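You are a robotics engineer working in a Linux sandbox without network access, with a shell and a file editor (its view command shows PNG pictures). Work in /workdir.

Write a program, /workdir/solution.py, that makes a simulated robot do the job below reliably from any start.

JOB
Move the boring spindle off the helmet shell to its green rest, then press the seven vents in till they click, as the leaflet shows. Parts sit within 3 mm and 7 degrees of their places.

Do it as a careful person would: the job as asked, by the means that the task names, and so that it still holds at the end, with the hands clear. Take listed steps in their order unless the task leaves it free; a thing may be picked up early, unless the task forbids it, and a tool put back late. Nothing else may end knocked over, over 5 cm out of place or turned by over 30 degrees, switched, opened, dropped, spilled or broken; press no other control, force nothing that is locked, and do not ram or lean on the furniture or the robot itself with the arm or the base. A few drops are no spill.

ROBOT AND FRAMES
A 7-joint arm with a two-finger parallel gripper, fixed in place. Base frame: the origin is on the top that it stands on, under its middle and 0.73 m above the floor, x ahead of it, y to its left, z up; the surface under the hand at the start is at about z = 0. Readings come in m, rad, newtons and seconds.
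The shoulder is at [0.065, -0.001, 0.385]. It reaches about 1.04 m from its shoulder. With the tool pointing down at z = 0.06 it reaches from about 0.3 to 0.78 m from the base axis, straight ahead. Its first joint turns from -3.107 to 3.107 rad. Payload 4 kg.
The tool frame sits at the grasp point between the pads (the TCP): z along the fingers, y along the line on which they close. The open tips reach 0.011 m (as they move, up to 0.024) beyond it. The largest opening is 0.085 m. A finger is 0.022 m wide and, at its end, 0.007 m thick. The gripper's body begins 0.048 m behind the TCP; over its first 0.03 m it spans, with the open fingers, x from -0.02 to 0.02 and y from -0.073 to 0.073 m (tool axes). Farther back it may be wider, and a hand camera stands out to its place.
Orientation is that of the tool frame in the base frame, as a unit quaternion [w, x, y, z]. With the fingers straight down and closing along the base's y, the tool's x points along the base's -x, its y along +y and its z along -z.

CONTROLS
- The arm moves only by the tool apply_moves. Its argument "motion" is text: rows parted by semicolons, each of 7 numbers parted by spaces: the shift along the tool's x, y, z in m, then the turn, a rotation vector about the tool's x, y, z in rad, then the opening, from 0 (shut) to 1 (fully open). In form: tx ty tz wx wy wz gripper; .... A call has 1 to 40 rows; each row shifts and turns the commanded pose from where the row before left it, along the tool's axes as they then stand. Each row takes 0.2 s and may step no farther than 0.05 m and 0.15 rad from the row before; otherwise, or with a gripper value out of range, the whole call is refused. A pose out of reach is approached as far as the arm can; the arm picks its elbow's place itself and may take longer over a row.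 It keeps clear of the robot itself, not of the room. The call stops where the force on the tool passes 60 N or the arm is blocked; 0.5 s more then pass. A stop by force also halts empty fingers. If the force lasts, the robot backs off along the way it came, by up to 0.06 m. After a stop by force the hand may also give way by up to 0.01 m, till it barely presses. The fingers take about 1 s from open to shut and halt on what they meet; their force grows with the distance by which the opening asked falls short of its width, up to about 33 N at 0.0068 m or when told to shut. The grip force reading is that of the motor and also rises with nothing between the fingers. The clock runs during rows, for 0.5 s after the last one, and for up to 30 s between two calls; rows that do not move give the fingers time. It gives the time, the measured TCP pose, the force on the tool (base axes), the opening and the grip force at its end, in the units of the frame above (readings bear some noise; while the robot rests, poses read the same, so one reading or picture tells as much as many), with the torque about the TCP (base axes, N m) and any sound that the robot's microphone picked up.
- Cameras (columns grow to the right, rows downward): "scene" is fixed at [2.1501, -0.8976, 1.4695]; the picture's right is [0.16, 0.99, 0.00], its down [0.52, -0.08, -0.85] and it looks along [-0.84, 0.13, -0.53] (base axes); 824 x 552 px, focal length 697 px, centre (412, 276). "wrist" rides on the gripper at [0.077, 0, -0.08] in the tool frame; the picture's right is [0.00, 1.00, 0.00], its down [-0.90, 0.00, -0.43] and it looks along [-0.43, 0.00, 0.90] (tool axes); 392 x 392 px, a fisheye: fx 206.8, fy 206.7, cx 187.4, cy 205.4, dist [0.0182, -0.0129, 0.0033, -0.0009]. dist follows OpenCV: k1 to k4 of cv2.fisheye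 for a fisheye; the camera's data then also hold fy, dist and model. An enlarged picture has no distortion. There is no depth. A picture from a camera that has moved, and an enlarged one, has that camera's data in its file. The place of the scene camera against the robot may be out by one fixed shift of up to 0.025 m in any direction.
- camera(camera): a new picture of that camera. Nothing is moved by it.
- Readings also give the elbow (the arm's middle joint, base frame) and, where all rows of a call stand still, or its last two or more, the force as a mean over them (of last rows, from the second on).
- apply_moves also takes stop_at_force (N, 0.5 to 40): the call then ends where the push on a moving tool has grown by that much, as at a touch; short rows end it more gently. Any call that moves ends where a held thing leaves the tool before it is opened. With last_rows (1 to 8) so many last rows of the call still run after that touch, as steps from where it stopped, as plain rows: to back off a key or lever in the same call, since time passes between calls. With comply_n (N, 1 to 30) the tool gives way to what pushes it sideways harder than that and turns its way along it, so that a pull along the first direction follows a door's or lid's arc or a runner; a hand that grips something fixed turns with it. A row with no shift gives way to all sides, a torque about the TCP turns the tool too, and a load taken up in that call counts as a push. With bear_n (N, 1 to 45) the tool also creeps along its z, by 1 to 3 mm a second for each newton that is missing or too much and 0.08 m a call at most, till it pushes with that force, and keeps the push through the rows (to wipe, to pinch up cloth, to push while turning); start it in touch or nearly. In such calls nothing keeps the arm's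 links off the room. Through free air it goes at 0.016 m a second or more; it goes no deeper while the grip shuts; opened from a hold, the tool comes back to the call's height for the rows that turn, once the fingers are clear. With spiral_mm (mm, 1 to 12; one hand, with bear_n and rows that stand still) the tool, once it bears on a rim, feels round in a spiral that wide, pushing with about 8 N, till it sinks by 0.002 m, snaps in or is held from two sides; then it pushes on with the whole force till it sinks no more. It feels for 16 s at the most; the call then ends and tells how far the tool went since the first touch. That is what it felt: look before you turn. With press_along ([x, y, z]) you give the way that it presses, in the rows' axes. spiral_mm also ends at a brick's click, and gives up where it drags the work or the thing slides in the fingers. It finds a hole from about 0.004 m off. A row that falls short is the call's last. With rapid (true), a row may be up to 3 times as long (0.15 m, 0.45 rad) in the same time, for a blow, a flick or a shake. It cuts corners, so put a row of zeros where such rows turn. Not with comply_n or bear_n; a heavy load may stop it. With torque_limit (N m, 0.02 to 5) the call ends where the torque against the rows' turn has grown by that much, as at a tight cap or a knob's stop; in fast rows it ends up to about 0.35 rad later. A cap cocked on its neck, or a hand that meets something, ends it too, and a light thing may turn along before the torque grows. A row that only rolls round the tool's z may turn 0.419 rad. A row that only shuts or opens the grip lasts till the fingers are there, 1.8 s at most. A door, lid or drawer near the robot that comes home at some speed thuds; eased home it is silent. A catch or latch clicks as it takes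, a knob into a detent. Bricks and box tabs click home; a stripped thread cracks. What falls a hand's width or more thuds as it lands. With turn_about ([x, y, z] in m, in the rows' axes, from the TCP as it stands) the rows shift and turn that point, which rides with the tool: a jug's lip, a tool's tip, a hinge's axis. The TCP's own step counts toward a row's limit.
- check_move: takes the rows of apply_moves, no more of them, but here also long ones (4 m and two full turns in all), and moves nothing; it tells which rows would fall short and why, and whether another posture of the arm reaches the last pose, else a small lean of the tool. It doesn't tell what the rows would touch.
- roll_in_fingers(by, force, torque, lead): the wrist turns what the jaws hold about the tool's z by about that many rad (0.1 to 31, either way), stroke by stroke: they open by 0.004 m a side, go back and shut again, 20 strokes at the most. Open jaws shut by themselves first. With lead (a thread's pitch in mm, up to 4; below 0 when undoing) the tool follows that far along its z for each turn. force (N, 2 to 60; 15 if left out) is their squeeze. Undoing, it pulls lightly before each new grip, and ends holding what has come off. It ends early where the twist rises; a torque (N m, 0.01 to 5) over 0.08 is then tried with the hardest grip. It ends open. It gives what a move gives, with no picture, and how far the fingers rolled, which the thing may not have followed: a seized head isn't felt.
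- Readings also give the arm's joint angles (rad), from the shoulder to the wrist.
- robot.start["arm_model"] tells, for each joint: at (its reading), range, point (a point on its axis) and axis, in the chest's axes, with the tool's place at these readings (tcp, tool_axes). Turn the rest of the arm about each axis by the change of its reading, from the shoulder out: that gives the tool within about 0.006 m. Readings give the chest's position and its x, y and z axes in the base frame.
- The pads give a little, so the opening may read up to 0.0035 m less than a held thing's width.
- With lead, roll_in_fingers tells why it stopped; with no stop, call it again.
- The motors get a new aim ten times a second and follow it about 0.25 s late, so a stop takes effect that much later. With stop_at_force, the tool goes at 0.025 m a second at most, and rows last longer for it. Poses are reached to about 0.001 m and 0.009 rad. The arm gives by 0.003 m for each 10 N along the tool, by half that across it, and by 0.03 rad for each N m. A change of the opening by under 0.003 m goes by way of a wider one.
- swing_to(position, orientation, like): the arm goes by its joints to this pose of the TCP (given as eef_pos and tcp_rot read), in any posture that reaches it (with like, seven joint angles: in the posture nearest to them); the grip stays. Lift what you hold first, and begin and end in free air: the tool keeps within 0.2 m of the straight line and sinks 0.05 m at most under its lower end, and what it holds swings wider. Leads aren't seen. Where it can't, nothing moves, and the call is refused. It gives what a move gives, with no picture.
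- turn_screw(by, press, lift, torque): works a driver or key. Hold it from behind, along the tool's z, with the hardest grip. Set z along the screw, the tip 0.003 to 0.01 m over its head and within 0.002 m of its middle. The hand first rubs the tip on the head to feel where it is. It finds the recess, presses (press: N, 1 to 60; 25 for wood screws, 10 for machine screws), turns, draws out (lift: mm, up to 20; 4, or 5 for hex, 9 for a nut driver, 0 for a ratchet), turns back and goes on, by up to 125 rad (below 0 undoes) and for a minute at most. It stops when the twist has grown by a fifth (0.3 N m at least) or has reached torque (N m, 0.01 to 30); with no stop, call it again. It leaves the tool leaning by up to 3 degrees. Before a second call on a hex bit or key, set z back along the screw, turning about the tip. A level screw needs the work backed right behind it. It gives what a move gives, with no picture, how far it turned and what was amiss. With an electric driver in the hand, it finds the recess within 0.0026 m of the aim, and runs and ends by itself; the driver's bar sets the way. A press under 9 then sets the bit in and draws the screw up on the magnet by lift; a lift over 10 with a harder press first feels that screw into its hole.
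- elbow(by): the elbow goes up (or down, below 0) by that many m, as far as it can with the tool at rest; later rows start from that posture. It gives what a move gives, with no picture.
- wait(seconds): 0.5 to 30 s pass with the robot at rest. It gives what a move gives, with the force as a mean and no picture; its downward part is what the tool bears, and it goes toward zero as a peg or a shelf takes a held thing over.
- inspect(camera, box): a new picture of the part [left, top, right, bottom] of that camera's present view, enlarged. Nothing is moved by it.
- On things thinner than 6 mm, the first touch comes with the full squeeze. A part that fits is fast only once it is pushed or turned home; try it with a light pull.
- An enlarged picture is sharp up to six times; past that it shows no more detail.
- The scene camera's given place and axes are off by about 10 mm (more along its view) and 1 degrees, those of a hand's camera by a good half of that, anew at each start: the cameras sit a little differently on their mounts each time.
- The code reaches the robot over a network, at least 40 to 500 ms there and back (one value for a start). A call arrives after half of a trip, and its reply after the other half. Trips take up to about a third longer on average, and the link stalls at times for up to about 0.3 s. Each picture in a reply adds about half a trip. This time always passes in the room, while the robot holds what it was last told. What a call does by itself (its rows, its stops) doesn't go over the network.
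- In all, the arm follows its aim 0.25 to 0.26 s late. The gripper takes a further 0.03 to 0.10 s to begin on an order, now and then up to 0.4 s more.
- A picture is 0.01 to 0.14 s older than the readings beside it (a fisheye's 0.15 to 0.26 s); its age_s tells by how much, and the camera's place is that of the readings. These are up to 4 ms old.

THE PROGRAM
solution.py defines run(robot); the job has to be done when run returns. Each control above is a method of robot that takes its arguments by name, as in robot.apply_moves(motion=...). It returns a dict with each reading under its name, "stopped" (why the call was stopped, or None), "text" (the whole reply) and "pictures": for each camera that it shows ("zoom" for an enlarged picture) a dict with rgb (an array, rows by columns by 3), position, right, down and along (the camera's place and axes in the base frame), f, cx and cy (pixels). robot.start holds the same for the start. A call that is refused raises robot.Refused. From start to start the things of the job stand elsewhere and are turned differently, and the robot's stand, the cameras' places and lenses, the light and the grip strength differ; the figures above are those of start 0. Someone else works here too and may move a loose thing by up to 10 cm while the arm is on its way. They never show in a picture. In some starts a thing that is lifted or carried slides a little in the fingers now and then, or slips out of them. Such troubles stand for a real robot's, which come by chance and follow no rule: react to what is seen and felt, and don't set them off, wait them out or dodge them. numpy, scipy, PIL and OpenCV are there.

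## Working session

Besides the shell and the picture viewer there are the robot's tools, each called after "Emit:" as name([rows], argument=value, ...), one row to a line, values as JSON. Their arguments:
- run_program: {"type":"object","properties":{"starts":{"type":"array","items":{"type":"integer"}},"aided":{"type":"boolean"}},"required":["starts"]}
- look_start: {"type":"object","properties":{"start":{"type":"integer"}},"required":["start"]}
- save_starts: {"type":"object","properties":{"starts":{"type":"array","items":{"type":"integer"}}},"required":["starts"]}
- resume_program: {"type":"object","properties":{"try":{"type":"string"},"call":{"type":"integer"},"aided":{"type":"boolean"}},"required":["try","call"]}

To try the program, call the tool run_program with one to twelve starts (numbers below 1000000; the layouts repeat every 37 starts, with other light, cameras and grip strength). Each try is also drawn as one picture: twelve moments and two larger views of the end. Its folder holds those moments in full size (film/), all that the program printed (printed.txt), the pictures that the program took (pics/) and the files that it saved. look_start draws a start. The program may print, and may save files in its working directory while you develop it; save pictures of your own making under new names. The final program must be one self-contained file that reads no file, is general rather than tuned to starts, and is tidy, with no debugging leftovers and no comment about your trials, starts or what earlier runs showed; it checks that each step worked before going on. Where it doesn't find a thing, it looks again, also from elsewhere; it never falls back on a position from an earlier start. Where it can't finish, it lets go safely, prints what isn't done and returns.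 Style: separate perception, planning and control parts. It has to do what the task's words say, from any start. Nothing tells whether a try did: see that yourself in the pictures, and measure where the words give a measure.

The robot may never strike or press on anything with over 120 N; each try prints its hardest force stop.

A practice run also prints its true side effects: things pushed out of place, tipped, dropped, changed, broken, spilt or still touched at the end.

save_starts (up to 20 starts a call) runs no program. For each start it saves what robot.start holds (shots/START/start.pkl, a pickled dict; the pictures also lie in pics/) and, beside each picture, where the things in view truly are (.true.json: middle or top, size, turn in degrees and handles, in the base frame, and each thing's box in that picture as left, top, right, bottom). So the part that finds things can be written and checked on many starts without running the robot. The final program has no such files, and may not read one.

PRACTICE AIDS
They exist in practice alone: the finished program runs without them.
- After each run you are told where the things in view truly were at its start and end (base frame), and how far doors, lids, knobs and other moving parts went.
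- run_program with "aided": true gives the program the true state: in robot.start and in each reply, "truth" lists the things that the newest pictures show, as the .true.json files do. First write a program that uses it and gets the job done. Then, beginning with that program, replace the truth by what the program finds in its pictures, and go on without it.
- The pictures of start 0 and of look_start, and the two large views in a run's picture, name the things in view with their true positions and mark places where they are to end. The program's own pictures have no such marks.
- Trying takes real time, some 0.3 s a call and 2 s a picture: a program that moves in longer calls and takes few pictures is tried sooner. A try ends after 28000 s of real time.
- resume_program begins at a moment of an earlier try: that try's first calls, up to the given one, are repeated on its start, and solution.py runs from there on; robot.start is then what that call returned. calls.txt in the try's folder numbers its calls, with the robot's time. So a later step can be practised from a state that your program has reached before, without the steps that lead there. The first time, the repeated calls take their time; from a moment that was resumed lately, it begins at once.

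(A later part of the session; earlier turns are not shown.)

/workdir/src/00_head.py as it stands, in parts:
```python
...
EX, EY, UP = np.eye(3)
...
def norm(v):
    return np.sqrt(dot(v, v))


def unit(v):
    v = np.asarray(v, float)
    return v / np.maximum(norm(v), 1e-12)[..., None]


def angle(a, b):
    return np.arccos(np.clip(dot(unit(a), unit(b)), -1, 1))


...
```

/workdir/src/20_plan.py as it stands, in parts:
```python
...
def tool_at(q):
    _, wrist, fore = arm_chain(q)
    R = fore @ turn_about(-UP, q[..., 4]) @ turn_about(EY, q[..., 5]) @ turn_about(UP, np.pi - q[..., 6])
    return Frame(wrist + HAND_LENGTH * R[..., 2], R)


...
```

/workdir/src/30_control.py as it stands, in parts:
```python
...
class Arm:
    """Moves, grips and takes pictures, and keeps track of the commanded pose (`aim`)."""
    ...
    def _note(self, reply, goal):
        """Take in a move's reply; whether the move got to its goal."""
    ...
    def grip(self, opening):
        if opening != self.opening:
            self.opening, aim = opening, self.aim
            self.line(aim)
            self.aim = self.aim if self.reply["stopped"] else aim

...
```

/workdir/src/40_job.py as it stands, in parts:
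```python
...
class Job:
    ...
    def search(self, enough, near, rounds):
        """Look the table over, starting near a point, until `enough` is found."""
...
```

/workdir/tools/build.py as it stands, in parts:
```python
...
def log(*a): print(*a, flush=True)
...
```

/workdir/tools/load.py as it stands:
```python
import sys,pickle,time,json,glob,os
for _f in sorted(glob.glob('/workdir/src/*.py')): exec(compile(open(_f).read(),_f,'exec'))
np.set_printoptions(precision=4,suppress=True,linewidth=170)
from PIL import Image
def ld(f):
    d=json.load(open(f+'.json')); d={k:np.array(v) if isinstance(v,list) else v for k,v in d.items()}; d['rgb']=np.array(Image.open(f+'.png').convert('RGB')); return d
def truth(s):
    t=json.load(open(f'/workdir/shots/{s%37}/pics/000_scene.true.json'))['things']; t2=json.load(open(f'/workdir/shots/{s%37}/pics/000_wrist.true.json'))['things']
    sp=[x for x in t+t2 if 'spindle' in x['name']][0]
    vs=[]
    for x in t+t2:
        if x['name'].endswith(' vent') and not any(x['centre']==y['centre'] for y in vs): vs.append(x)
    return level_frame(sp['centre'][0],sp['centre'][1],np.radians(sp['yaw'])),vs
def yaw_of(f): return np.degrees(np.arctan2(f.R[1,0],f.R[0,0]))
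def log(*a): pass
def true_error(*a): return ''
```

```bash
cd /workdir; for s in 3 5 10; do echo == $s; grep -E "^(in hand|SEAT|SETBACK|pushed|pick|put down)|spiral|thud" runs/011_start$s/printed.txt | uniq | cut -c1-250 | head -50; done
```

```text
== 3
pick white [-0.0232  0.4669  0.0256] [0.0087 0.0117 0.9999] cost 1.076248304818339 held [ 0.    -0.     0.019] [-0.0141  0.     -0.9999] 0.042
pick white [-0.0231  0.4671  0.0255] [-0.0043 -0.0048  1.    ] cost 0.7280258013732883 held [ 0.    -0.     0.019] [ 0.0062  0.     -1.    ] 0.042
in hand 0.65 [0.0002 0.     0.0198] [ 0.0171  0.0018 -0.9999] expected [ 0.    -0.     0.019] [ 0.0062  0.     -1.    ] | true whi err [-0.7  0.1 -0.2] tilt 0 (mine 1) yaw 10.0
pushed 0.0005518008644669336  snap
SEAT 0.61 white [-0.0271 -0.1763  0.7082] proud 0.0007082493332385974 tilt 0.30618277072699196 [-0.     -0.0002  0.1882] [ 0.0053 -0.0006  1.    ]  snap | true whi err [ 0.3  0.1 -0. ] tilt 1 (mine 0) yaw 10.0
pick yellow [0.2381 0.5269 0.0103] [0.0023 0.0004 1.    ] cost 1.4410335757571584 held [-0.008  0.     0.02 ] [ 0.498   0.     -0.8672] 0.042
pick yellow [0.2414 0.5264 0.0158] [-0.026  -0.0368  0.999 ] cost 1.1524911813928003 held [-0.008 -0.     0.02 ] [ 0.4577  0.     -0.8891] 0.042
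in hand 0.68 [-0.0071 -0.0002  0.0197] [ 0.4219  0.0246 -0.9063] expected [-0.008 -0.     0.02 ] [ 0.4577  0.     -0.8891] | true yel err [-1.1 -0.1 -0.8] tilt 27 (mine 27) yaw -169.0
pushed 0.0005122906027053638  snap
SEAT 0.65 yellow [-0.5028  0.0924  0.8929] proud 0.000940413327248998 tilt 0.2923854258274268 [-0.0584 -0.0337  0.1729] [-0.3729 -0.3083  0.8752]  snap | true yel err [ 1.  -0.2  0. ] tilt 29 (mine 29) yaw -170.0
pick yellow [0.5382 0.4635 0.0208] [ 0.0054 -0.0602  0.9982] cost 1.8101864056284094 held [-0.008  0.     0.02 ] [ 0.6018  0.     -0.7987] 0.042
pick yellow [0.5381 0.4593 0.0255] [-0.0024 -0.0065  1.    ] cost 1.240210283624014 held [-0.008  0.     0.02 ] [ 0.5707 -0.     -0.8211] 0.042
in hand 0.69 [-0.0086  0.0001  0.0198] [ 0.5685  0.0123 -0.8226] expected [-0.008  0.     0.02 ] [ 0.5707 -0.     -0.8211] | true yel err [-0.9  0.3 -0.8] tilt 29 (mine 29) yaw 113.0
pushed 0.00034594686750710594  snap
SEAT 0.65 yellow [0.0034 0.6725 0.8221] proud 0.0009265925366986222 tilt 0.3500066162999387 [-0.0557  0.032   0.1732] [-0.3717  0.3019  0.8779]  snap | true yel err [ 1.3 -0.8  0.4] tilt 29 (mine 29) yaw 113.0
pick blue [0.4517 0.0906 0.0067] [-0.0054 -0.0167 -0.9998] cost 11.136997831131207 held [-0.007  -0.      0.0235] [-0.8704 -0.      0.4924] 0.042
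pick blue [0.4528 0.0908 0.0066] [-0.0034  0.0056 -1.    ] cost 10.542053037031303 held [-0.006   0.      0.0245] [-0.8155  0.      0.5788] 0.042
put down [0.464  0.0769 0.013 ] [-0.7062  0.7081  0.    ]
in hand 0.79 [-0.0057 -0.0003  0.0251] [-0.8206 -0.0042  0.5715] expected [-0.006   0.      0.0245] [-0.8155  0.      0.5788] | true blu err [-0.4 -0.  -0.6] tilt 90 (mine 90) yaw -135.0
pick blue [0.464  0.0769 0.013 ] [-0.7062  0.7081  0.    ] cost 5.203222907532962 held [0.001  0.     0.0185] [ 0.8192  0.     -0.5736] 0.042
pick blue [0.4647 0.0772 0.0121] [-0.7051  0.709   0.0134] cost 4.678250226546666 held [0.001 0.    0.019] [ 0.8114 -0.     -0.5845] 0.042
SETBACK no free way to go
== 5
pick white [0.1829 0.0818 0.0265] [-0.1353 -0.1438  0.9803] cost 2.290346831669044 held [-0.007   0.      0.0205] [ 0.6562 -0.     -0.7546] 0.042
pick white [0.1841 0.0816 0.0265] [-0.1427 -0.1412  0.9796] cost 2.016517753248226 held [-0.007   0.      0.0205] [ 0.6587 -0.     -0.7524] 0.042
in hand 0.61 [-0.0064  0.0004  0.0202] [ 0.66    0.0069 -0.7513] expected [-0.007   0.      0.0205] [ 0.6587 -0.     -0.7524] | true whi err [-0.4  0.7 -1.3] tilt 0 (mine 0) yaw 127.0
pushed 0.0010165111643159477  snap
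SEAT 0.54 white [ 1.8993 -0.8526  2.0421] proud 0.0020421448016257897 tilt 3.4394603326496 [ 0.0019 -0.0009  0.1895] [-0.0599  0.0025  0.9982]  snap | true whi err [-1.2  0.8  0. ] tilt 3 (mine 0) yaw 127.0
pick yellow [ 0.6222 -0.2928  0.0256] [0.0023 0.0081 1.    ] cost 1.871853836892017 held [0.008 0.    0.02 ] [-0.5687  0.     -0.8226] 0.042
pick yellow [ 0.6227 -0.2924  0.0256] [-0.0043  0.0076  1.    ] cost 1.2284835090301984 held [0.008 0.    0.02 ] [-0.5664 -0.     -0.8241] 0.042
in hand 0.8 [ 0.0081 -0.0001  0.0199] [-0.5778 -0.0057 -0.8162] expected [0.008 0.    0.02 ] [-0.5664 -0.     -0.8241] | true yel err [-0.8 -0.9  0.5] tilt 30 (mine 30) yaw -163.0
pushed -0.00027299842770585206  snap
SEAT 0.66 yellow [-0.2659 -0.3607  0.4996] proud 0.0006471097479749415 tilt 1.4457246170627522 [-0.057  -0.0343  0.1729] [-0.3633 -0.2844  0.8872]  snap | true yel err [0.3 0.8 0.5] tilt 28 (mine 29) yaw -164.0
pick yellow [0.5846 0.1621 0.0124] [ 0.5981  0.7954 -0.0983] cost 8.175526977238452 held [-0.    -0.     0.016] [ 0.9952 -0.      0.0983] 0.042
pick yellow [0.5856 0.1621 0.0121] [0.6082 0.7938 0.0094] cost 8.008172412951643 held [ 0.    -0.     0.015] [ 1.      0.     -0.0094] 0.042
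put down [ 0.4454 -0.2785  0.013 ] [0.7075 0.7067 0.    ]
in hand 0.84 [-0.0011 -0.      0.0145] [ 0.9999 -0.0002 -0.0111] expected [ 0.    -0.     0.015] [ 1.      0.     -0.0094] | true yel err [-0.7  0.6  0.4] tilt 90 (mine 90) yaw 135.0
pick yellow [ 0.4454 -0.2785  0.013 ] [0.7075 0.7067 0.    ] cost 5.545363443237298 held [0.001  0.     0.0185] [ 0.8192  0.     -0.5736] 0.042
pick yellow [ 0.447  -0.2782  0.0121] [0.709  0.7049 0.0189] cost 5.449880057394597 held [ 0.001 -0.     0.019] [ 0.8082 -0.     -0.589 ] 0.042
put down [ 0.4171 -0.3067  0.0165] [0. 0. 1.]
in hand 0.93 [-0.0004 -0.0004  0.0179] [ 0.8154  0.0029 -0.5789] expected [ 0.001 -0.     0.019] [ 0.8082 -0.     -0.589 ] | true yel err [ 0.  -0.6 -0.5] tilt 1 (mine 1) yaw 79.0
pick yellow [ 0.4171 -0.3067  0.0165] [0. 0. 1.] cost 1.1738710016758427 held [-0.008   0.      0.0195] [ 0.342   0.     -0.9397] 0.042
pick yellow [ 0.4443 -0.3006  0.0121] [ 0.9651  0.261  -0.0192] cost 6.251745971708209 held [-0.003 -0.     0.019] [-0.6574 -0.     -0.7535] 0.042
pick yellow [ 0.4452 -0.2999  0.0121] [0.9651 0.2618 0.0117] cost 5.418307460980859 held [-0.003  0.     0.019] [-0.6338 -0.     -0.7735] 0.042
put down [ 0.4171 -0.3067  0.0165] [0. 0. 1.]
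in hand 0.83 [-0.0046 -0.0001  0.0218] [-0.6373 -0.0067 -0.7706] expected [-0.003  0.     0.019] [-0.6338 -0.     -0.7735] | true yel err [-2.3 -0.7  1.2] tilt 1 (mine 1) yaw 125.0
in hand 0.85 [-0.0043 -0.0003  0.0209] [-0.6352 -0.0076 -0.7723] expected [-0.0046 -0.0001  0.0218] [-0.6373 -0.0067 -0.7706] | true yel err [-2.  -0.9  0.1] tilt 0 (mine 0) yaw 124.0
pick yellow [ 0.4171 -0.3067  0.0165] [0. 0. 1.] cost 0.9533947076425382 held [ 0.008  -0.      0.0195] [-0.342   0.     -0.9397] 0.042
pick yellow [ 0.4169 -0.3066  0.0156] [-0.0052 -0.0125  0.9999] cost 0.8713506240751199 held [0.007 0.    0.019] [-0.0755 -0.     -0.9971] 0.042
   move [ 0.5697 -0.0792  0.4615] miss [ 0.6209 -6.9607 -8.1071] F [-0.8, 0.5, 0.2] w 0.0 q [0.01, 0.145, 0.154, 1.679, 0.072, 0.81, -1.279] t 343.3 the held thing left the tool; the commanded pose is now the   thud
SETBACK the vent slipped out of the fingers
SETBACK no yellow vent was found where it can be gripped
== 10
pick white [ 0.3257 -0.0947  0.0258] [0.0049 0.024  0.9997] cost 1.8448014555872285 held [-0.008 -0.     0.019] [ 0.0872 -0.     -0.9962] 0.042
pick white [ 0.3269 -0.094   0.0255] [-0.006   0.0041  1.    ] cost 1.6498258340671055 held [-0.008 -0.     0.019] [ 0.0934  0.     -0.9956] 0.042
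in hand 0.72 [-0.0082 -0.0002  0.0178] [ 0.1108 -0.0135 -0.9938] expected [-0.008 -0.     0.019] [ 0.0934  0.     -0.9956] | true whi err [-0.8 -0.6 -1.4] tilt 0 (mine 1) yaw 67.0
   spiral: : [-0.0004, -0.0002, -0.0045]
pushed 0.0006957487417151019  snap
SEAT 0.61 white [ 1.1535 -0.559   1.1059] proud 0.0011058771913645402 tilt 0.6036209062945368 [ 0.0012 -0.0006  0.1886] [-0.0096 -0.0044  0.9999]  snap | true whi err [-0.7  1.  -0. ] tilt 0 (mine 0) yaw 68.0
pick yellow [0.2668 0.1798 0.0256] [-0.0026 -0.0111  0.9999] cost 1.4573203291482992 held [-0.008  -0.      0.0195] [ 0.3496 -0.     -0.9369] 0.042
pick yellow [0.268  0.1804 0.0256] [ 0.0112 -0.0032  0.9999] cost 1.3645768082638277 held [-0.007  0.     0.02 ] [ 0.4152 -0.     -0.9098] 0.042
in hand 0.71 [-0.0067  0.0003  0.0195] [ 0.4185  0.0178 -0.908 ] expected [-0.007  0.     0.02 ] [ 0.4152 -0.     -0.9098] | true yel err [-0.6  0.2 -1.2] tilt 29 (mine 29) yaw 63.0
pushed 0.0005838343925915136  snap
SEAT 0.62 yellow [ 0.3063 -0.2215  0.666 ] proud 0.0005395416622878934 tilt 1.267005184895427 [-0.057  -0.0341  0.1729] [-0.3834 -0.3193  0.8666]  snap | true yel err [0.2 1.  0.2] tilt 30 (mine 29) yaw 64.0
pick yellow [ 0.7378 -0.2922  0.0257] [0.0124 0.0248 0.9996] cost 1.3673291651024568 held [ 0.008  -0.      0.0195] [-0.2519 -0.     -0.9678] 0.042
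pick yellow [ 0.7385 -0.2916  0.0256] [-0.0056  0.0219  0.9997] cost 0.9222254392251696 held [0.009 0.    0.019] [-0.1543  0.     -0.988 ] 0.042
in hand 0.72 [0.0092 0.0004 0.0194] [-0.168  -0.0034 -0.9858] expected [0.009 0.    0.019] [-0.1543  0.     -0.988 ] | true yel err [-1.1  0.5 -0.3] tilt 29 (mine 29) yaw -15.0
pushed 0.00028690675275194234  snap
SEAT 0.63 yellow [-0.5681  1.2216  0.6074] proud 0.001117503771396087 tilt 0.5354503418646152 [-0.0557  0.0323  0.1734] [-0.373   0.2989  0.8784]  snap | true yel err [-0.4 -0.4  0.8] tilt 29 (mine 29) yaw -15.0
pick blue [0.637  0.1436 0.0167] [-0.2503  0.1447  0.9573] cost 1.3612970038539127 held [-0.008  -0.      0.0195] [ 0.2801 -0.     -0.96  ] 0.042
pick blue [0.6363 0.1493 0.0065] [-0.0004 -0.0023 -1.    ] cost 12.587056335986121 held [-0.    0.    0.02] [0. 0. 1.] 0.042
put down [ 0.3751 -0.2087  0.0075] [-0. -0. -1.]
in hand 0.75 [-0.0008 -0.0006  0.0196] [-0.0002 -0.0034  1.    ] expected [-0.    0.    0.02] [0. 0. 1.] | true blu err [-1.4 -0.5  0. ] tilt 180 (mine 180) yaw 167.0
pick blue [ 0.6637 -0.2185  0.0265] [-0.1244  0.1657  0.9783] cost 2.4209994956659013 held [ 0.008 -0.     0.022] [-0.2916 -0.     -0.9565] 0.042
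pick blue [ 0.6635 -0.217   0.0264] [-0.1338  0.1328  0.9821] cost 1.1184157160315167 held [ 0.008  -0.      0.0195] [-0.3562 -0.     -0.9344] 0.042
SETBACK no free way to go
   move [ 0.6931 -0.0943  0.3005] miss [ 0.   0.  -0.1] F [-0.4, -0.4, 0.9] w 0.0437 q [-0.445, 1.182, -0.52, 2.168, 0.017, -1.81, 0.623] t 310.4   thud
```

```bash
cd /workdir; grep -n "pick blue" runs/011_start3/printed.txt; awk '/pick blue \[0.4528/{f=1} f' runs/011_start3/printed.txt | cut -c1-200 | head -42; echo; awk '/pick blue \[0.6363/{f=1} f' runs/011_start10/printed.txt | cut -c1-200 | head -52; grep -c refused runs/011_*/printed.txt
```

```text
239:pick blue [0.4517 0.0906 0.0067] [-0.0054 -0.0167 -0.9998] cost 11.136997831131207 held [-0.007  -0.      0.0235] [-0.8704 -0.      0.4924] 0.042
242:pick blue [0.4528 0.0908 0.0066] [-0.0034  0.0056 -1.    ] cost 10.542053037031303 held [-0.006   0.      0.0245] [-0.8155  0.      0.5788] 0.042
271:pick blue [0.464  0.0769 0.013 ] [-0.7062  0.7081  0.    ] cost 5.203222907532962 held [0.001  0.     0.0185] [ 0.8192  0.     -0.5736] 0.042
274:pick blue [0.4647 0.0772 0.0121] [-0.7051  0.709   0.0134] cost 4.678250226546666 held [0.001 0.    0.019] [ 0.8114 -0.     -0.5845] 0.042
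pick blue [0.4528 0.0908 0.0066] [-0.0034  0.0056 -1.    ] cost 10.542053037031303 held [-0.006   0.      0.0245] [-0.8155  0.      0.5788] 0.042
   move [0.4648 0.0792 0.0255] miss [ 0.5302  0.9826 -0.3344] F [-0.9, -0.8, -1.0] w 0.0427 q [-0.169, 1.395, -0.009, 1.133, -0.478, 1.491, 2.805] t 336.8 
   move [0.4648 0.0792 0.0255] miss [ 0.6302  0.7826 -0.3344] F [-0.3, 0.0, 0.3] w 0.0237 q [-0.169, 1.393, -0.009, 1.133, -0.478, 1.491, 2.805] t 338.2 
   move [0.4695 0.0747 0.0341] miss [0.8201 0.5388 1.077 ] F [0.3, 0.0, -0.3] w 0.0237 q [-0.175, 1.382, -0.009, 1.119, -0.473, 1.515, 2.794] t 339.1 
   move [0.4972 0.0479 0.0571] miss [ 1.0482 -0.7931  1.719 ] F [-0.3, 0.1, 0.6] w 0.0237 q [-0.209, 1.391, -0.003, 0.976, -0.45, 1.648, 2.759] t 340.1 
  route 3
   like [ 0.023   0.7965 -0.1482  1.3473  0.3149  0.9558  2.9215] off 0.017103997000030124
   move [0.6485 0.015  0.2058] miss [ 0.1299 -0.0679  0.5244] F [0.9, 0.2, 1.0] w 0.0237 q [0.014, 0.799, -0.164, 1.346, 0.332, 0.955, 2.913] t 344.1 
   refused [-0.2265  0.7537 -0.4388  1.7073  1.4184 -0.1568  2.487 ] it found no way there; nothing moved
  route 2
   like [-0.1461  0.8785 -0.2785  1.265   1.1715  0.2383  2.9009] off 0.01651128303821786
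   move [ 0.8883 -0.0219  0.2997] miss [-0.1676 -0.0001  0.0267] F [0.1, -0.6, 0.3] w 0.0237 q [-0.152, 0.888, -0.295, 1.253, 1.182, 0.253, 2.902] t 348.4 
   refused [-0.2757  0.9785  0.      1.8501  2.2899 -0.7935  2.5714] it found no way there; nothing moved
  route 2
   like [-0.2105  0.8133  0.0012  1.3444  0.1012  0.7333  1.0706] off 0.024805560414605382
   move [ 0.686  -0.1559  0.201 ] miss [-0.2138  0.6999 -0.1634] F [-0.2, -0.3, -0.8] w 0.0237 q [-0.222, 0.815, -0.019, 1.342, 0.126, 0.737, 1.052] t 357.5 
   like [-0.1157  1.0826  0.      1.4639 -0.407   1.1364 -0.3957] off 0.005
   move [0.4775 0.0634 0.0695] miss [-0.3655  0.3228  0.7929] F [0.7, -0.3, 0.8] w 0.0237 q [-0.113, 1.079, 0.005, 1.466, -0.408, 1.138, -0.394] t 362.7 
put down [0.464  0.0769 0.013 ] [-0.7062  0.7081  0.    ]
in hand 0.79 [-0.0057 -0.0003  0.0251] [-0.8206 -0.0042  0.5715] expected [-0.006   0.      0.0245] [-0.8155  0.      0.5788] | true blu err [-0.4 -0.  -0.6] tilt 90 (mine 90) yaw -135.0
   move [0.4773 0.0632 0.0383] miss [-0.2738 -1.8129 -0.1368] F [0.0, 0.9, -1.1] w 0.0237 q [-0.119, 1.141, 0.002, 1.452, -0.414, 1.087, -0.37] t 366.0 
   move [0.4773 0.0632 0.0273] miss [-0.4738 -0.3129  2.6632] F [-0.2, -0.4, 1.1] w 0.0237 q [-0.117, 1.157, 0.0, 1.449, -0.415, 1.077, -0.368] t 368.9 stopped in row 11: the force on the tool changed
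   move [0.4768 0.0629 0.03  ] miss [0. 0. 0.] F [0.6, 0.0, 0.7] w 0.0425 q [-0.117, 1.157, 0.0, 1.449, -0.415, 1.077, -0.367] t 370.1 
   move [0.4991 0.0406 0.075 ] miss [ 1.9739 -0.6913  0.457 ] F [0.7, -1.0, -0.4] w 0.0425 q [-0.141, 1.103, 0.019, 1.363, -0.387, 1.216, -0.394] t 371.9 
  route 2
   like [ 0.2929  0.8108  0.1319  1.8136  0.5816  0.8368 -0.0686] off 0.024602440937034828
   move [ 0.4791 -0.0675  0.1413] miss [ 0.0543 -0.4093  0.2322] F [0.2, -0.1, -0.1] w 0.0425 q [0.3, 0.806, 0.152, 1.815, 0.562, 0.833, -0.044] t 375.8 
   like [0.7488 0.9146 0.     2.2043 1.5736 0.6104 0.0395] off 0.023
   move [0.4348 0.1061 0.0738] miss [-0.5906  0.3632  0.4187] F [0.0, 0.4, 0.1] w 0.0425 q [0.728, 0.913, -0.023, 2.206, 1.583, 0.627, 0.038] t 379.6 
pick blue [0.464  0.0769 0.013 ] [-0.7062  0.7081  0.    ] cost 5.203222907532962 held [0.001  0.     0.0185] [ 0.8192  0.     -0.5736] 0.042
  saw blue 0.88 [0.465  0.0769 0.0118] [-0.7051  0.709   0.0134] | true blu err [ 1.2 -0.3 -0.2] tilt 90 (mine 89) yaw -135.0
   move [0.4353 0.1067 0.0733] miss [-0.6234  0.2844 -0.0768] F [-0.1, -0.2, -0.2] w 0.0425 q [0.73, 0.916, -0.024, 2.203, 1.581, 0.627, 0.038] t 383.2 
pick blue [0.4647 0.0772 0.0121] [-0.7051  0.709   0.0134] cost 4.678250226546666 held [0.001 0.    0.019] [ 0.8114 -0.     -0.5845] 0.042
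   move [0.4576 0.0843 0.0282] miss [ 0.1301 -0.9485 -0.8234] F [1.0, -0.7, -0.2] w 0.0425 q [0.653, 1.047, 0.003, 2.161, 1.799, 0.618, -0.119] t 386.4 
   move [0.4576 0.0843 0.0282] miss [-0.0699 -0.8485 -0.7234] F [1.3, 0.2, 1.4] w 0.0237 q [0.654, 1.047, 0.003, 2.162, 1.801, 0.618, -0.12] t 387.9 
   move [0.4543 0.0876 0.0388] miss [ 0.1659 -1.3019 -0.9766] F [0.7, 1.0, -0.1] w 0.0237 q [0.663, 1.019, 0.002, 2.173, 1.768, 0.616, -0.091] t 388.7 
   move [0.4353 0.1067 0.0733] miss [ 0.4766  0.5844 -2.1768] F [0.4, 0.7, -0.1] w 0.0237 q [0.738, 0.922, -0.009, 2.199, 1.583, 0.614, 0.035] t 389.8 
  route 2
   refused [-0.0854  0.5286  0.1834  1.9819  1.4718 -0.5     0.0862] it found no way there; nothing moved
  route 2
   refused [-0.0567  0.5341  0.1834  1.8349  1.7106 -0.5448 -0.0756] it found no way there; nothing moved
  route 2

pick blue [0.6363 0.1493 0.0065] [-0.0004 -0.0023 -1.    ] cost 12.587056335986121 held [-0.    0.    0.02] [0. 0. 1.] 0.042
   move [0.6363 0.1493 0.0265] miss [-0.1218 -0.329  -0.6234] F [0.3, -1.0, 0.1] w 0.0423 q [0.225, 1.131, -0.051, 1.258, 0.066, 0.754, 2.684] t 222.3 
   move [0.6363 0.1493 0.0265] miss [-0.1218 -0.329  -0.3234] F [0.6, 0.9, -0.3] w 0.0235 q [0.225, 1.129, -0.051, 1.26, 0.066, 0.754, 2.684] t 223.7 
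   move [0.6363 0.1493 0.0385] miss [-0.7248 -0.6472 -0.6234] F [-0.4, -0.1, 0.0] w 0.0235 q [0.223, 1.108, -0.054, 1.267, 0.07, 0.77, 2.683] t 224.6 
   move [0.6363 0.1495 0.0815] miss [-0.3422 -1.1539 -0.9233] F [-0.6, 0.4, -0.2] w 0.0235 q [0.216, 1.035, -0.066, 1.271, 0.077, 0.838, 2.677] t 225.6 
  route 3
   like [-0.3112  0.2113 -0.1778  1.9275 -0.3989  0.5754  2.3072] off 0.03279177806417194
   move [ 0.5532 -0.0011  0.3607] miss [-0.0752 -0.8567  0.2111] F [0.3, -0.5, 0.3] w 0.0235 q [-0.291, 0.216, -0.145, 1.92, -0.415, 0.588, 2.328] t 230.9 
   like [-0.3317  0.5581  0.278   1.8448 -0.8425  0.4579  1.9359] off 0.012085054471359324
   move [ 0.5728 -0.231   0.239 ] miss [ 0.1045 -0.3699 -0.0465] F [-0.6, -0.3, -0.1] w 0.0235 q [-0.326, 0.552, 0.29, 1.854, -0.853, 0.463, 1.948] t 233.6 
   like [-0.233   0.856   0.5     2.0974 -0.9978  0.4455  1.7888] off 0.041000000000000036
   move [ 0.3751 -0.2087  0.0675] miss [-0.5347 -0.5119  0.3   ] F [-0.6, -0.1, -0.4] w 0.0235 q [-0.208, 0.85, 0.541, 2.114, -1.031, 0.468, 1.826] t 235.2 
put down [ 0.3751 -0.2087  0.0075] [-0. -0. -1.]
in hand 0.75 [-0.0008 -0.0006  0.0196] [-0.0002 -0.0034  1.    ] expected [-0.    0.    0.02] [0. 0. 1.] | true blu err [-1.4 -0.5  0. ] tilt 180 (mine 180) yaw 167.0
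   move [ 0.376  -0.2091  0.0351] miss [-0.9077 -0.5448 -0.2287] F [0.0, -0.7, -0.4] w 0.0235 q [-0.281, 0.916, 0.433, 2.103, -1.127, 0.375, 1.916] t 238.5 
   move [ 0.376  -0.2091  0.0241] miss [-0.3077 -1.0448  2.1713] F [-0.2, -0.2, 0.7] w 0.0235 q [-0.302, 0.935, 0.403, 2.096, -1.15, 0.351, 1.937] t 241.4 stopped in row 11: the force on the tool chan
   move [ 0.3757 -0.2101  0.0263] miss [ 0.   0.  -0.1] F [-1.1, -0.3, -0.1] w 0.0425 q [-0.302, 0.935, 0.403, 2.096, -1.15, 0.351, 1.937] t 242.7 
   move [ 0.3757 -0.21    0.0813] miss [-1.3856  1.0909  1.4001] F [-0.2, 0.3, -1.3] w 0.0425 q [-0.194, 0.812, 0.562, 2.117, -0.967, 0.489, 1.773] t 244.3 
  route 2
   like [-0.4798  0.8552  0.0694  1.3706 -2.1341 -0.525   2.1901] off 0.043141154329880305
   move [ 0.6212 -0.4854  0.2485] miss [ 0.344   0.4118 -0.0363] F [-0.1, -0.5, 0.1] w 0.0425 q [-0.499, 0.853, 0.033, 1.374, -2.091, -0.543, 2.169] t 249.6 
   like [-0.5466  1.1933 -0.5     0.8953 -2.699  -1.214   2.3648] off 0.06001760271097778
   move [ 0.663  -0.2175  0.1039] miss [ 0.0365 -0.0221  0.1061] F [0.0, -0.2, 0.3] w 0.0425 q [-0.559, 1.215, -0.553, 0.885, -2.639, -1.222, 2.339] t 252.5 
pick blue [ 0.6637 -0.2185  0.0265] [-0.1244  0.1657  0.9783] cost 2.4209994956659013 held [ 0.008 -0.     0.022] [-0.2916 -0.     -0.9565] 0.042
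  saw blue 0.86 [ 0.6634 -0.2168  0.026 ] [-0.1338  0.1328  0.9821] | true blu err [-1.   0.6 -0.4] tilt 11 (mine 11) yaw -10.0
   move [ 0.6671 -0.2205  0.1012] miss [-0.2881  0.3265  0.4139] F [-0.8, 0.7, -0.4] w 0.0425 q [-0.536, 1.316, -0.597, 0.656, -2.644, -1.419, 2.553] t 256.4 
pick blue [ 0.6635 -0.217   0.0264] [-0.1338  0.1328  0.9821] cost 1.1184157160315167 held [ 0.008  -0.      0.0195] [-0.3562 -0.     -0.9344] 0.042
   move [ 0.6603 -0.2138  0.047 ] miss [-0.2101 -0.7021 -0.2217] F [0.5, 0.3, 0.6] w 0.0425 q [-0.56, 1.386, -0.654, 0.721, -2.557, -1.321, 2.506] t 259.4 
   move [ 0.6603 -0.2138  0.047 ] miss [-0.1101 -0.7021  0.1783] F [-0.8, -0.2, -0.4] w 0.0243 q [-0.56, 1.384, -0.654, 0.723, -2.557, -1.321, 2.506] t 260.7 
   move [ 0.6613 -0.2148  0.0589] miss [ 0.004  -0.4234  0.2998] F [0.6, 0.4, -0.1] w 0.0243 q [-0.562, 1.37, -0.66, 0.717, -2.557, -1.34, 2.506] t 261.5 
   move [ 0.6671 -0.2205  0.1012] miss [-0.0881  0.3265  1.5139] F [0.5, 0.5, -0.6] w 0.0243 q [-0.55, 1.332, -0.681, 0.649, -2.559, -1.442, 2.524] t 262.5 
  route 2
   like [-0.6209  0.6891 -0.6828  1.0801 -1.9412 -0.8531  2.0185] off 0.021090498061581142
   move [ 0.7774 -0.3353  0.5084] miss [ 0.2958  0.5676 -0.1722] F [-0.3, 0.4, -0.2] w 0.0243 q [-0.602, 0.705, -0.663, 1.059, -1.943, -0.853, 2.021] t 265.6 
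   like [-0.6854  0.0608 -0.6832  1.4984 -1.3212 -0.2582  1.5147] off 0.06317181372424285
   move [ 0.6924 -0.096   0.8368] miss [-0.0956 -0.4029 -0.0342] F [0.0, 0.1, -1.0] w 0.0243 q [-0.625, 0.077, -0.62, 1.485, -1.297, -0.255, 1.499] t 269.4 
   refused [-0.5472  0.2304 -0.3416  1.8025 -0.8615  0.1731  1.4949] it found no way there; nothing moved
  route 1
   refused [-0.538   0.2524 -0.3088  1.766  -0.8624  0.2403  1.3856] it found no way there; nothing moved
  route 2
   refused [-0.4615  0.3269 -0.3282  1.7144 -0.7102  0.3831  1.2035] it found no way there; nothing moved
  route 1
   refused [-0.3105  0.2267 -0.0588  1.8451 -1.0354  0.1647  1.7795] it found no way there; nothing moved
  route 2
   refused [-0.6604  0.155  -0.1369  1.7113 -1.0045  0.4023  1.2436] it found no way there; nothing moved
  route 1
   refused [-0.3007  0.2099 -0.0588  1.8899 -1.123   0.1022  1.9836] it found no way there; nothing moved
  route 2
   refused [-0.6915  0.1807 -0.1369  1.6952 -1.0382  0.4438  1.1529] it found no way there; nothing moved
  route 2
   refused [-0.7233  0.2034 -0.1369  1.6902 -1.0765  0.474   1.0664] it found no way there; nothing moved
SETBACK no free way to go
runs/011_start10/printed.txt:88
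runs/011_start2/printed.txt:0
runs/011_start3/printed.txt:90
runs/011_start5/printed.txt:0
```

View /workdir/runs/011_start10/film.png

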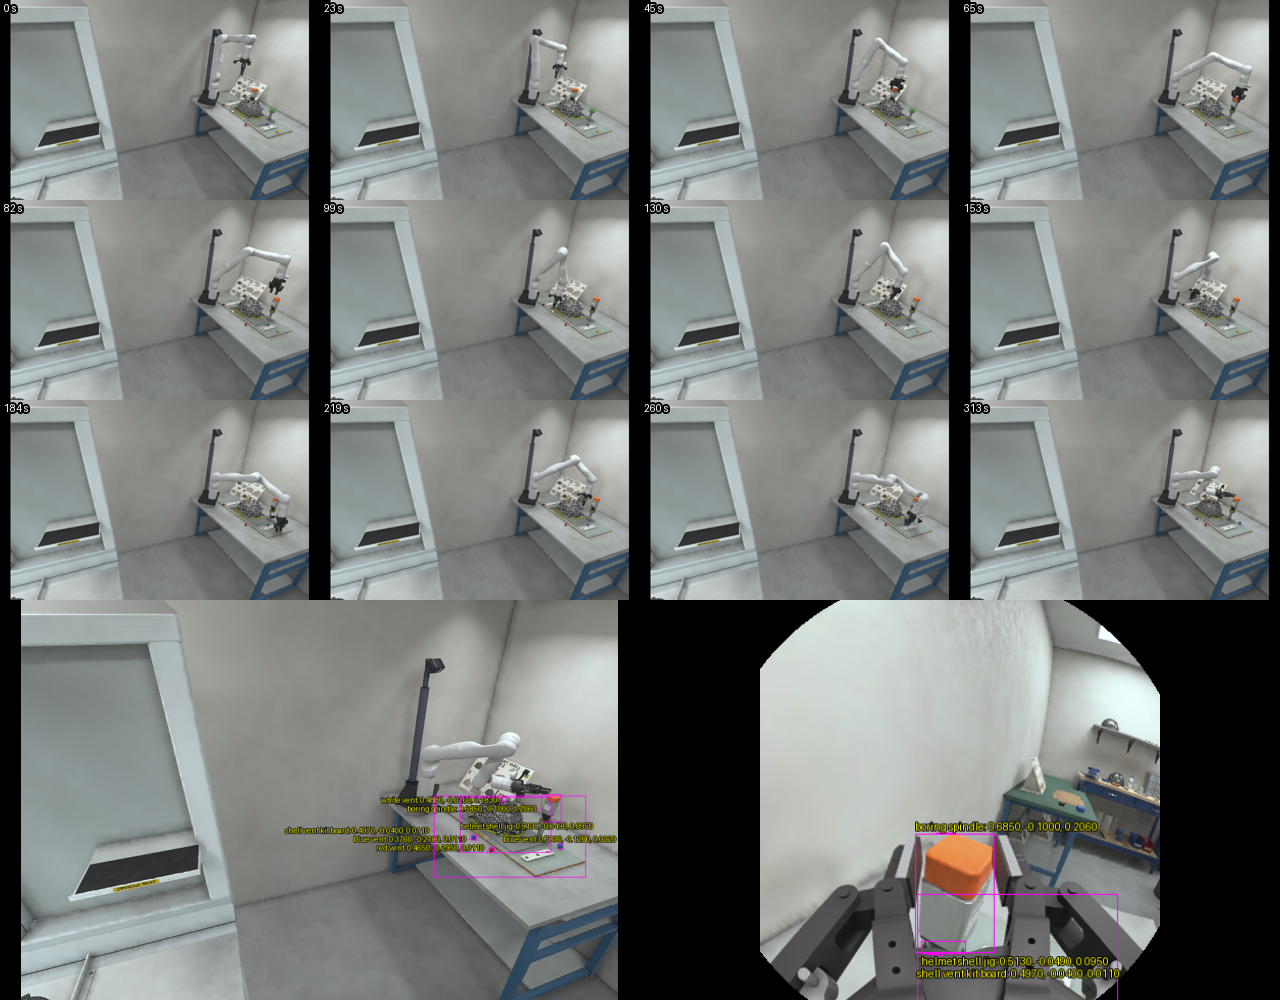

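```bash
cd /workdir; cat > tools/tswing.py <<'EOF'
exec(open('/workdir/tools/load.py').read())
import re
seen=set()
for f in sorted(glob.glob('runs/01[0-9]*/printed.txt')):
    q=None
    for l in open(f):
        m=re.search(r'(like|refused) \[([^\]]*)\]',l)
        if m and q is not None:
            g=np.array(m[2].split(),float)
            if (g[5]*q[5]<0 or m[1]=='refused') and (tuple(g),tuple(q)) not in seen:
                seen.add((tuple(g),tuple(q)))
                T=tool_at(np.linspace(q,g,11)); ch=unit(T.p[-1]-T.p[0])
                print(f[5:16],m[1],'w',w,'q',q,'->',np.round(g,2),'bulge %.2f'%norm(np.cross(T.p-T.p[0],ch)).max(),'tilt',np.degrees(angle(T.R[[0,5,10],:,2],-UP)).round())
        m=re.search(r' w (\S+) q \[([^\]]*)\]',l)
        if m: w=float(m[1]); q=np.array(m[2].split(','),float)
EOF
python tools/tswing.py; grep -n "swing" runs/00[5-9]*/printed.txt | cut -c1-230 | head -40
```

```text
011_start10 like w 0.0425 q [-0.194  0.812  0.562  2.117 -0.967  0.489  1.773] -> [-0.48  0.86  0.07  1.37 -2.13 -0.52  2.19] bulge 0.06 tilt [ 0. 36. 44.]
011_start10 refused w 0.0243 q [-0.625  0.077 -0.62   1.485 -1.297 -0.255  1.499] -> [-0.55  0.23 -0.34  1.8  -0.86  0.17  1.49] bulge 0.03 tilt [95. 79. 59.]
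011_start10 refused w 0.0243 q [-0.625  0.077 -0.62   1.485 -1.297 -0.255  1.499] -> [-0.54  0.25 -0.31  1.77 -0.86  0.24  1.39] bulge 0.03 tilt [95. 79. 58.]
011_start10 refused w 0.0243 q [-0.625  0.077 -0.62   1.485 -1.297 -0.255  1.499] -> [-0.46  0.33 -0.33  1.71 -0.71  0.38  1.2 ] bulge 0.04 tilt [95. 76. 51.]
011_start10 refused w 0.0243 q [-0.625  0.077 -0.62   1.485 -1.297 -0.255  1.499] -> [-0.31  0.23 -0.06  1.85 -1.04  0.16  1.78] bulge 0.03 tilt [95. 77. 57.]
011_start10 refused w 0.0243 q [-0.625  0.077 -0.62   1.485 -1.297 -0.255  1.499] -> [-0.66  0.16 -0.14  1.71 -1.    0.4   1.24] bulge 0.03 tilt [95. 81. 63.]
011_start10 refused w 0.0243 q [-0.625  0.077 -0.62   1.485 -1.297 -0.255  1.499] -> [-0.3   0.21 -0.06  1.89 -1.12  0.1   1.98] bulge 0.03 tilt [95. 77. 57.]
011_start10 refused w 0.0243 q [-0.625  0.077 -0.62   1.485 -1.297 -0.255  1.499] -> [-0.69  0.18 -0.14  1.7  -1.04  0.44  1.15] bulge 0.03 tilt [95. 80. 62.]
011_start10 refused w 0.0243 q [-0.625  0.077 -0.62   1.485 -1.297 -0.255  1.499] -> [-0.72  0.2  -0.14  1.69 -1.08  0.47  1.07] bulge 0.03 tilt [95. 80. 62.]
011_start10 refused w 0.0243 q [-0.625  0.077 -0.62   1.485 -1.297 -0.255  1.499] -> [-0.52  0.23 -0.31  1.8  -0.86  0.18  1.49] bulge 0.03 tilt [95. 79. 58.]
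011_start10 refused w 0.0243 q [-0.625  0.077 -0.62   1.485 -1.297 -0.255  1.499] -> [-0.76  0.22 -0.14  1.7  -1.12  0.49  0.98] bulge 0.04 tilt [95. 79. 61.]
011_start3/ refused w 0.0237 q [ 0.014  0.799 -0.164  1.346  0.332  0.955  2.913] -> [-0.23  0.75 -0.44  1.71  1.42 -0.16  2.49] bulge 0.09 tilt [10. 34. 50.]
011_start3/ refused w 0.0237 q [-0.152  0.888 -0.295  1.253  1.182  0.253  2.902] -> [-0.28  0.98  0.    1.85  2.29 -0.79  2.57] bulge 0.07 tilt [51. 41. 36.]
011_start3/ refused w 0.0237 q [ 0.738  0.922 -0.009  2.199  1.583  0.614  0.035] -> [-0.09  0.53  0.18  1.98  1.47 -0.5   0.09] bulge 0.04 tilt [35. 20. 44.]
011_start3/ refused w 0.0237 q [ 0.738  0.922 -0.009  2.199  1.583  0.614  0.035] -> [-0.06  0.53  0.18  1.83  1.71 -0.54 -0.08] bulge 0.07 tilt [35. 24. 45.]
011_start3/ refused w 0.0237 q [ 0.738  0.922 -0.009  2.199  1.583  0.614  0.035] -> [-0.09  0.55  0.18  2.12  1.19 -0.55  0.28] bulge 0.02 tilt [35. 15. 44.]
011_start3/ refused w 0.0237 q [ 0.738  0.922 -0.009  2.199  1.583  0.614  0.035] -> [-0.01  0.56  0.18  1.69  1.88 -0.64 -0.17] bulge 0.09 tilt [35. 26. 46.]
011_start3/ refused w 0.0237 q [ 0.738  0.922 -0.009  2.199  1.583  0.614  0.035] -> [-0.15  0.53  0.18  1.95  1.56 -0.5   0.04] bulge 0.05 tilt [35. 21. 44.]
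011_start3/ refused w 0.0237 q [ 0.738  0.922 -0.009  2.199  1.583  0.614  0.035] -> [-0.17  0.54  0.18  2.09  1.29 -0.52  0.23] bulge 0.03 tilt [35. 16. 43.]
011_start3/ refused w 0.0237 q [ 0.738  0.922 -0.009  2.199  1.583  0.614  0.035] -> [-0.11  0.54  0.18  1.8   1.78 -0.57 -0.1 ] bulge 0.08 tilt [35. 24. 45.]
011_start3/ refused w 0.0237 q [ 0.738  0.922 -0.009  2.199  1.583  0.614  0.035] -> [-0.09  0.56  0.22  2.07  2.22 -0.42 -0.95] bulge 0.05 tilt [35. 20. 19.]
011_start5/ like w 0.0234 q [-0.22   1.084  0.007  1.433  0.583  1.061  0.604] -> [-1.01  0.58  0.19  1.68  1.09 -0.35  0.2 ] bulge 0.10 tilt [35. 35. 61.]
011_start5/ like w 0.0419 q [-0.934  0.876  0.059  1.758  2.498 -0.684 -0.841] -> [-0.63  1.21  0.03  1.12  1.48  0.59 -1.72] bulge 0.04 tilt [20. 37. 54.]
runs/007_start8/printed.txt:16:swing [ 0.0219  0.1939  0.      1.4981  0.0001  1.4495 -2.3781] [0.056, 0.195, 0.04, 1.497, -0.009, 1.452, -2.367] [0.2 0.5 0. ] 14.9 [-0.0755  0.8023 -0.1149]
runs/007_start8/printed.txt:39:swing [0.0221 0.2493 0.     1.7232 0.0001 1.169  2.4195] [-0.028, 0.25, -0.065, 1.724, 0.017, 1.168, 2.396] [-0.2 -0.1  0.2] 14.3 [-0.5725  0.7488 -0.3349]
runs/007_start8/printed.txt:42:swing [0.0221 0.2495 0.     1.723  0.0001 1.1691 1.5494] [0.035, 0.25, 0.021, 1.724, -0.009, 1.169, 1.557] [-0.2 -0.1 -0.3] 3.4 [ 0.0568 -0.385  -0.249 ]
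runs/007_start8/printed.txt:45:swing [ 0.0219  0.2496  0.      1.7228  0.0001  1.1691 -0.0219] [0.044, 0.251, 0.03, 1.721, -0.01, 1.173, -0.009] [ 0.  -0.4 -0.3] 5.4 [-0.0668  0.3541  0.2145]
runs/007_start8/printed.txt:48:swing [ 0.0218  0.2494  0.      1.723   0.0001  1.1691 -1.3634] [0.033, 0.248, 0.014, 1.726, -0.005, 1.166, -1.36] [-0.1  0.5 -0.4] 4.7 [-0.0316 -0.0604  0.0697]
runs/007_start8/printed.txt:51:swing [ 0.0218  0.2493  0.      1.7232  0.0001  1.169  -2.2635] [0.066, 0.25, 0.056, 1.724, -0.014, 1.171, -2.248] [-0.1 -0.5  0.1] 3.5 [-0.1655  0.2101 -0.6579]
runs/007_start8/printed.txt:54:swing [ 0.0219  0.2322  0.      1.6779  0.0001  1.2315 -0.0219] [0.003, 0.236, -0.023, 1.674, 0.005, 1.236, -0.031] [0.2 0.  0.2] 7.5 [-0.2877 -0.0516 -0.4491]
runs/008_start8/printed.txt:1:swing [ 0.0218  0.1942  0.      1.4978  0.0001  1.4495 -0.8072] [-0.002, 0.195, -0.028, 1.497, 0.003, 1.449, -0.813] [ 0.   0.6 -0.1] 10.4 [ 0.172  -0.3973  0.1293]
runs/008_start8/printed.txt:11:swing [ 0.8108  0.1761  0.      1.819   0.0001  1.1464 -0.0109] [0.784, 0.173, -0.035, 1.824, 0.007, 1.141, -0.026] [-0.7 -0.3  0.5] 3.1 [-0.5762  0.3592 -0.7047]
runs/008_start8/printed.txt:16:swing [ 0.0219  0.2804  0.      1.7841  0.0001  1.077  -0.0219] [0.024, 0.279, 0.009, 1.785, -0.007, 1.075, -0.01] [ 0.1 -0.5  0.2] 2.8 [ 0.3242 -0.2791  0.0957]
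runs/008_start8/printed.txt:39:    a.swing(np.r_[p[:2],0.36],R); a.go(p-R@at-R[:,2]*0.05,g=0.5); a.zoom(p,33,'pre'); a.go(p-R@at,step=0.02); a.zoom(p,40,'at'); a.grip(0); a.zoom(p,40,'closed')
runs/008_start8/printed.txt:41:  File "solution.py", line 97, in swing
runs/008_start8/printed.txt:42:    s.last=s.r.swing_to(position=[float(x) for x in p],orientation=R_quat(R),like=[float(x) for x in q]); s.cp=np.array(p,float);s.cR=R
runs/009_start3/printed.txt:1:swing [-0.0032  0.3158  0.      1.4315  0.0001  1.3942  0.003 ] [0.003, 0.316, 0.01, 1.433, -0.005, 1.395, 0.005] [-0.3 -0.1 -0.4] 7.9 [-0.3951  0.2841 -0.206 ]
runs/009_start3/printed.txt:6:swing [-0.0436  0.5806  0.      1.5884  0.0001  0.9725  0.0434] [-0.051, 0.579, -0.014, 1.593, 0.009, 0.965, 0.033] [-0.3  0.3 -0.2] 5.5 [ 0.4772  0.5961 -0.1116]
```

```bash
cd /workdir; cat > /tmp/x.py <<'EOF'
def run(robot):
    arm=Arm(robot)
    def sw(g,like=True):
        g=np.array(g,float); pose=tool_at(g); k=dict(like=g.tolist()) if like else {}
        try:
            r=robot.swing_to(position=pose.p.tolist(),orientation=np.roll(Rotation.from_matrix(pose.R).as_quat(),1).tolist(),**k); arm._note(r,pose); log('ok',g,like); return True
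        except robot.Refused as w: log('REFUSED',g,like,w); return False
    home=[0.0,0.2,0,1.5,0,1.44,1.5]
    A=[-0.625,0.077,-0.62,1.485,-1.297,-0.255,1.499]
    sw(home); sw([-0.3,0.1,-0.3,1.5,-0.6,0.8,1.5]); sw([-0.5,0.1,-0.5,1.5,-1.1,0.25,1.5]); sw(A)
    for g in ([-0.55,0.23,-0.34,1.8,-0.86,0.17,1.49],[-0.76,0.22,-0.14,1.7,-1.12,0.49,0.98]):
        if sw(g): sw(A)
        elif sw(g,False): sw(A)
    arm.grip(0)
    for g in ([-0.55,0.23,-0.34,1.8,-0.86,0.17,1.49],):
        if sw(g): sw(A)
    sw([-0.5,0.1,-0.5,1.5,-1.1,0.25,1.5]); sw([-0.3,0.1,-0.3,1.5,-0.6,0.8,1.5]); 
    B=[0.014,0.5,-0.164,1.346,0.332,0.955,2.913]; sw(B); sw([0.014,0.799,-0.164,1.346,0.332,0.955,2.913])
    sw([-0.23,0.75,-0.44,1.71,1.42,-0.16,2.49]) or sw([-0.23,0.75,-0.44,1.71,1.42,-0.16,2.49],False)
EOF
python tools/build.py /tmp/x.py
```

```text
1620 lines
```

Emit:
run_program(starts=[3], aided=true)

```text
start 3: the program ran to its end; ended at 43 s after 16 calls; force stops 0; side effects: none; picture: runs/012_start3/film.png
truly, at the start (base frame, m): boring spindle middle [0.264, 0.327, 0.242], turned 0.0 degrees; red vent middle [0.237, 0.126, 0.012], turned 166.0 degrees; blue vent middle [0.451, 0.092, 0.011], turned 23.0 degrees; yellow vent middle [0.24, 0.526, 0.011], turned 172.0 degrees; yellow vent middle [0.537, 0.46, 0.021], turned 92.0 degrees; blue vent middle [0.071, 0.322, 0.021], turned 107.0 degrees; red vent middle [0.559, 0.117, 0.011], turned -18.0 degrees; white vent middle [-0.024, 0.467, 0.021], turned 59.0 degrees; helmet shell jig middle [0.298, 0.328, 0.095], turned 0.0 degrees
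truly, at the end (base frame, m): boring spindle middle [0.264, 0.327, 0.242], turned 0.0 degrees; red vent middle [0.237, 0.126, 0.012], turned 166.0 degrees; blue vent middle [0.451, 0.092, 0.011], turned 23.0 degrees; yellow vent middle [0.24, 0.526, 0.011], turned 172.0 degrees; yellow vent middle [0.537, 0.46, 0.021], turned 92.0 degrees; red vent middle [0.559, 0.117, 0.011], turned -18.0 degrees; white vent middle [-0.024, 0.467, 0.021], turned 59.0 degrees
0.625  0.077 -0.62   1.485 -1.297 -0.255  1.499] True
   move [ 0.6862 -0.1072  0.5002] miss [0.1622 0.7695 0.0301] F [-0.4, 0.1, -0.2] w 0.085 q [-0.562, 0.241, -0.354, 1.792, -0.857, 0.164, 1.491] t 13.2 
ok [-0.55  0.23 -0.34  1.8  -0.86  0.17  1.49] True
   move [ 0.6989 -0.0995  0.8362] miss [-0.1881  0.4268  0.2693] F [-0.4, 0.6, 0.1] w 0.085 q [-0.555, 0.091, -0.548, 1.47, -1.307, -0.255, 1.515] t 15.6 
ok [-0.625  0.077 -0.62   1.485 -1.297 -0.255  1.499] True
   move [ 0.6386 -0.2603  0.5401] miss [-0.2171 -0.1259 -0.6731] F [0.5, 0.2, 0.1] w 0.085 q [-0.763, 0.223, -0.141, 1.698, -1.121, 0.489, 0.979] t 18.6 
ok [-0.76  0.22 -0.14  1.7  -1.12  0.49  0.98] True
   move [ 0.6989 -0.0995  0.8362] miss [-0.1881  0.4268  0.2693] F [-0.1, 0.0, -0.2] w 0.085 q [-0.564, 0.089, -0.552, 1.468, -1.318, -0.243, 1.524] t 21.6 
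ok [-0.625  0.077 -0.62   1.485 -1.297 -0.255  1.499] True
   move [ 0.6989 -0.0995  0.8362] miss [-0.2881  0.0268  0.0693] F [0.4, 0.0, -0.2] w 0.0001 q [-0.569, 0.091, -0.555, 1.477, -1.25, -0.246, 1.456] t 23.6 
   move [ 0.6862 -0.1072  0.5002] miss [-0.3378 -0.3305 -0.0699] F [-0.4, -0.6, -0.6] w 0.0001 q [-0.572, 0.243, -0.363, 1.792, -0.85, 0.168, 1.491] t 25.8 
ok [-0.55  0.23 -0.34  1.8  -0.86  0.17  1.49] True
   move [ 0.6989 -0.0995  0.8362] miss [ 0.2119  0.1268 -0.3307] F [-0.2, 0.2, 0.1] w 0.0001 q [-0.559, 0.091, -0.552, 1.473, -1.281, -0.255, 1.487] t 27.9 
ok [-0.625  0.077 -0.62   1.485 -1.297 -0.255  1.499] True
   move [0.7105 0.0489 0.7616] miss [-0.1117  0.0062 -0.0298] F [-1.2, -0.4, 0.4] w 0.0001 q [-0.496, 0.113, -0.497, 1.492, -1.11, 0.243, 1.515] t 30.2 
ok [-0.5   0.1  -0.5   1.5  -1.1   0.25  1.5 ] True
   move [0.6255 0.1179 0.611 ] miss [-0.2487 -0.1439  0.7269] F [0.2, 0.0, 0.0] w 0.0001 q [-0.302, 0.108, -0.3, 1.489, -0.597, 0.806, 1.501] t 32.7 
ok [-0.3  0.1 -0.3  1.5 -0.6  0.8  1.5] True
   move [0.6767 0.0146 0.3872] miss [-0.0197  0.3383 -0.3229] F [-0.2, -0.1, 0.7] w 0.0001 q [-0.003, 0.508, -0.19, 1.34, 0.349, 0.958, 2.901] t 37.6 
ok [ 0.014  0.5   -0.164  1.346  0.332  0.955  2.913] True
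   move [0.6501 0.0142 0.2054] miss [ 0.0333  0.4114 -0.2093] F [0.3, -0.3, -0.6] w 0.0001 q [-0.005, 0.808, -0.199, 1.339, 0.365, 0.963, 2.89] t 39.2 
ok [ 0.014  0.799 -0.164  1.346  0.332  0.955  2.913] True
   move [0.7384 0.1554 0.2701] miss [-0.1659 -0.2486  0.5183] F [-0.4, 0.4, 0.2] w 0.0001 q [-0.209, 0.754, -0.407, 1.7, 1.426, -0.178, 2.477] t 43.3 
ok [-0.23  0.75 -0.44  1.71  1.42 -0.16  2.49] True
```

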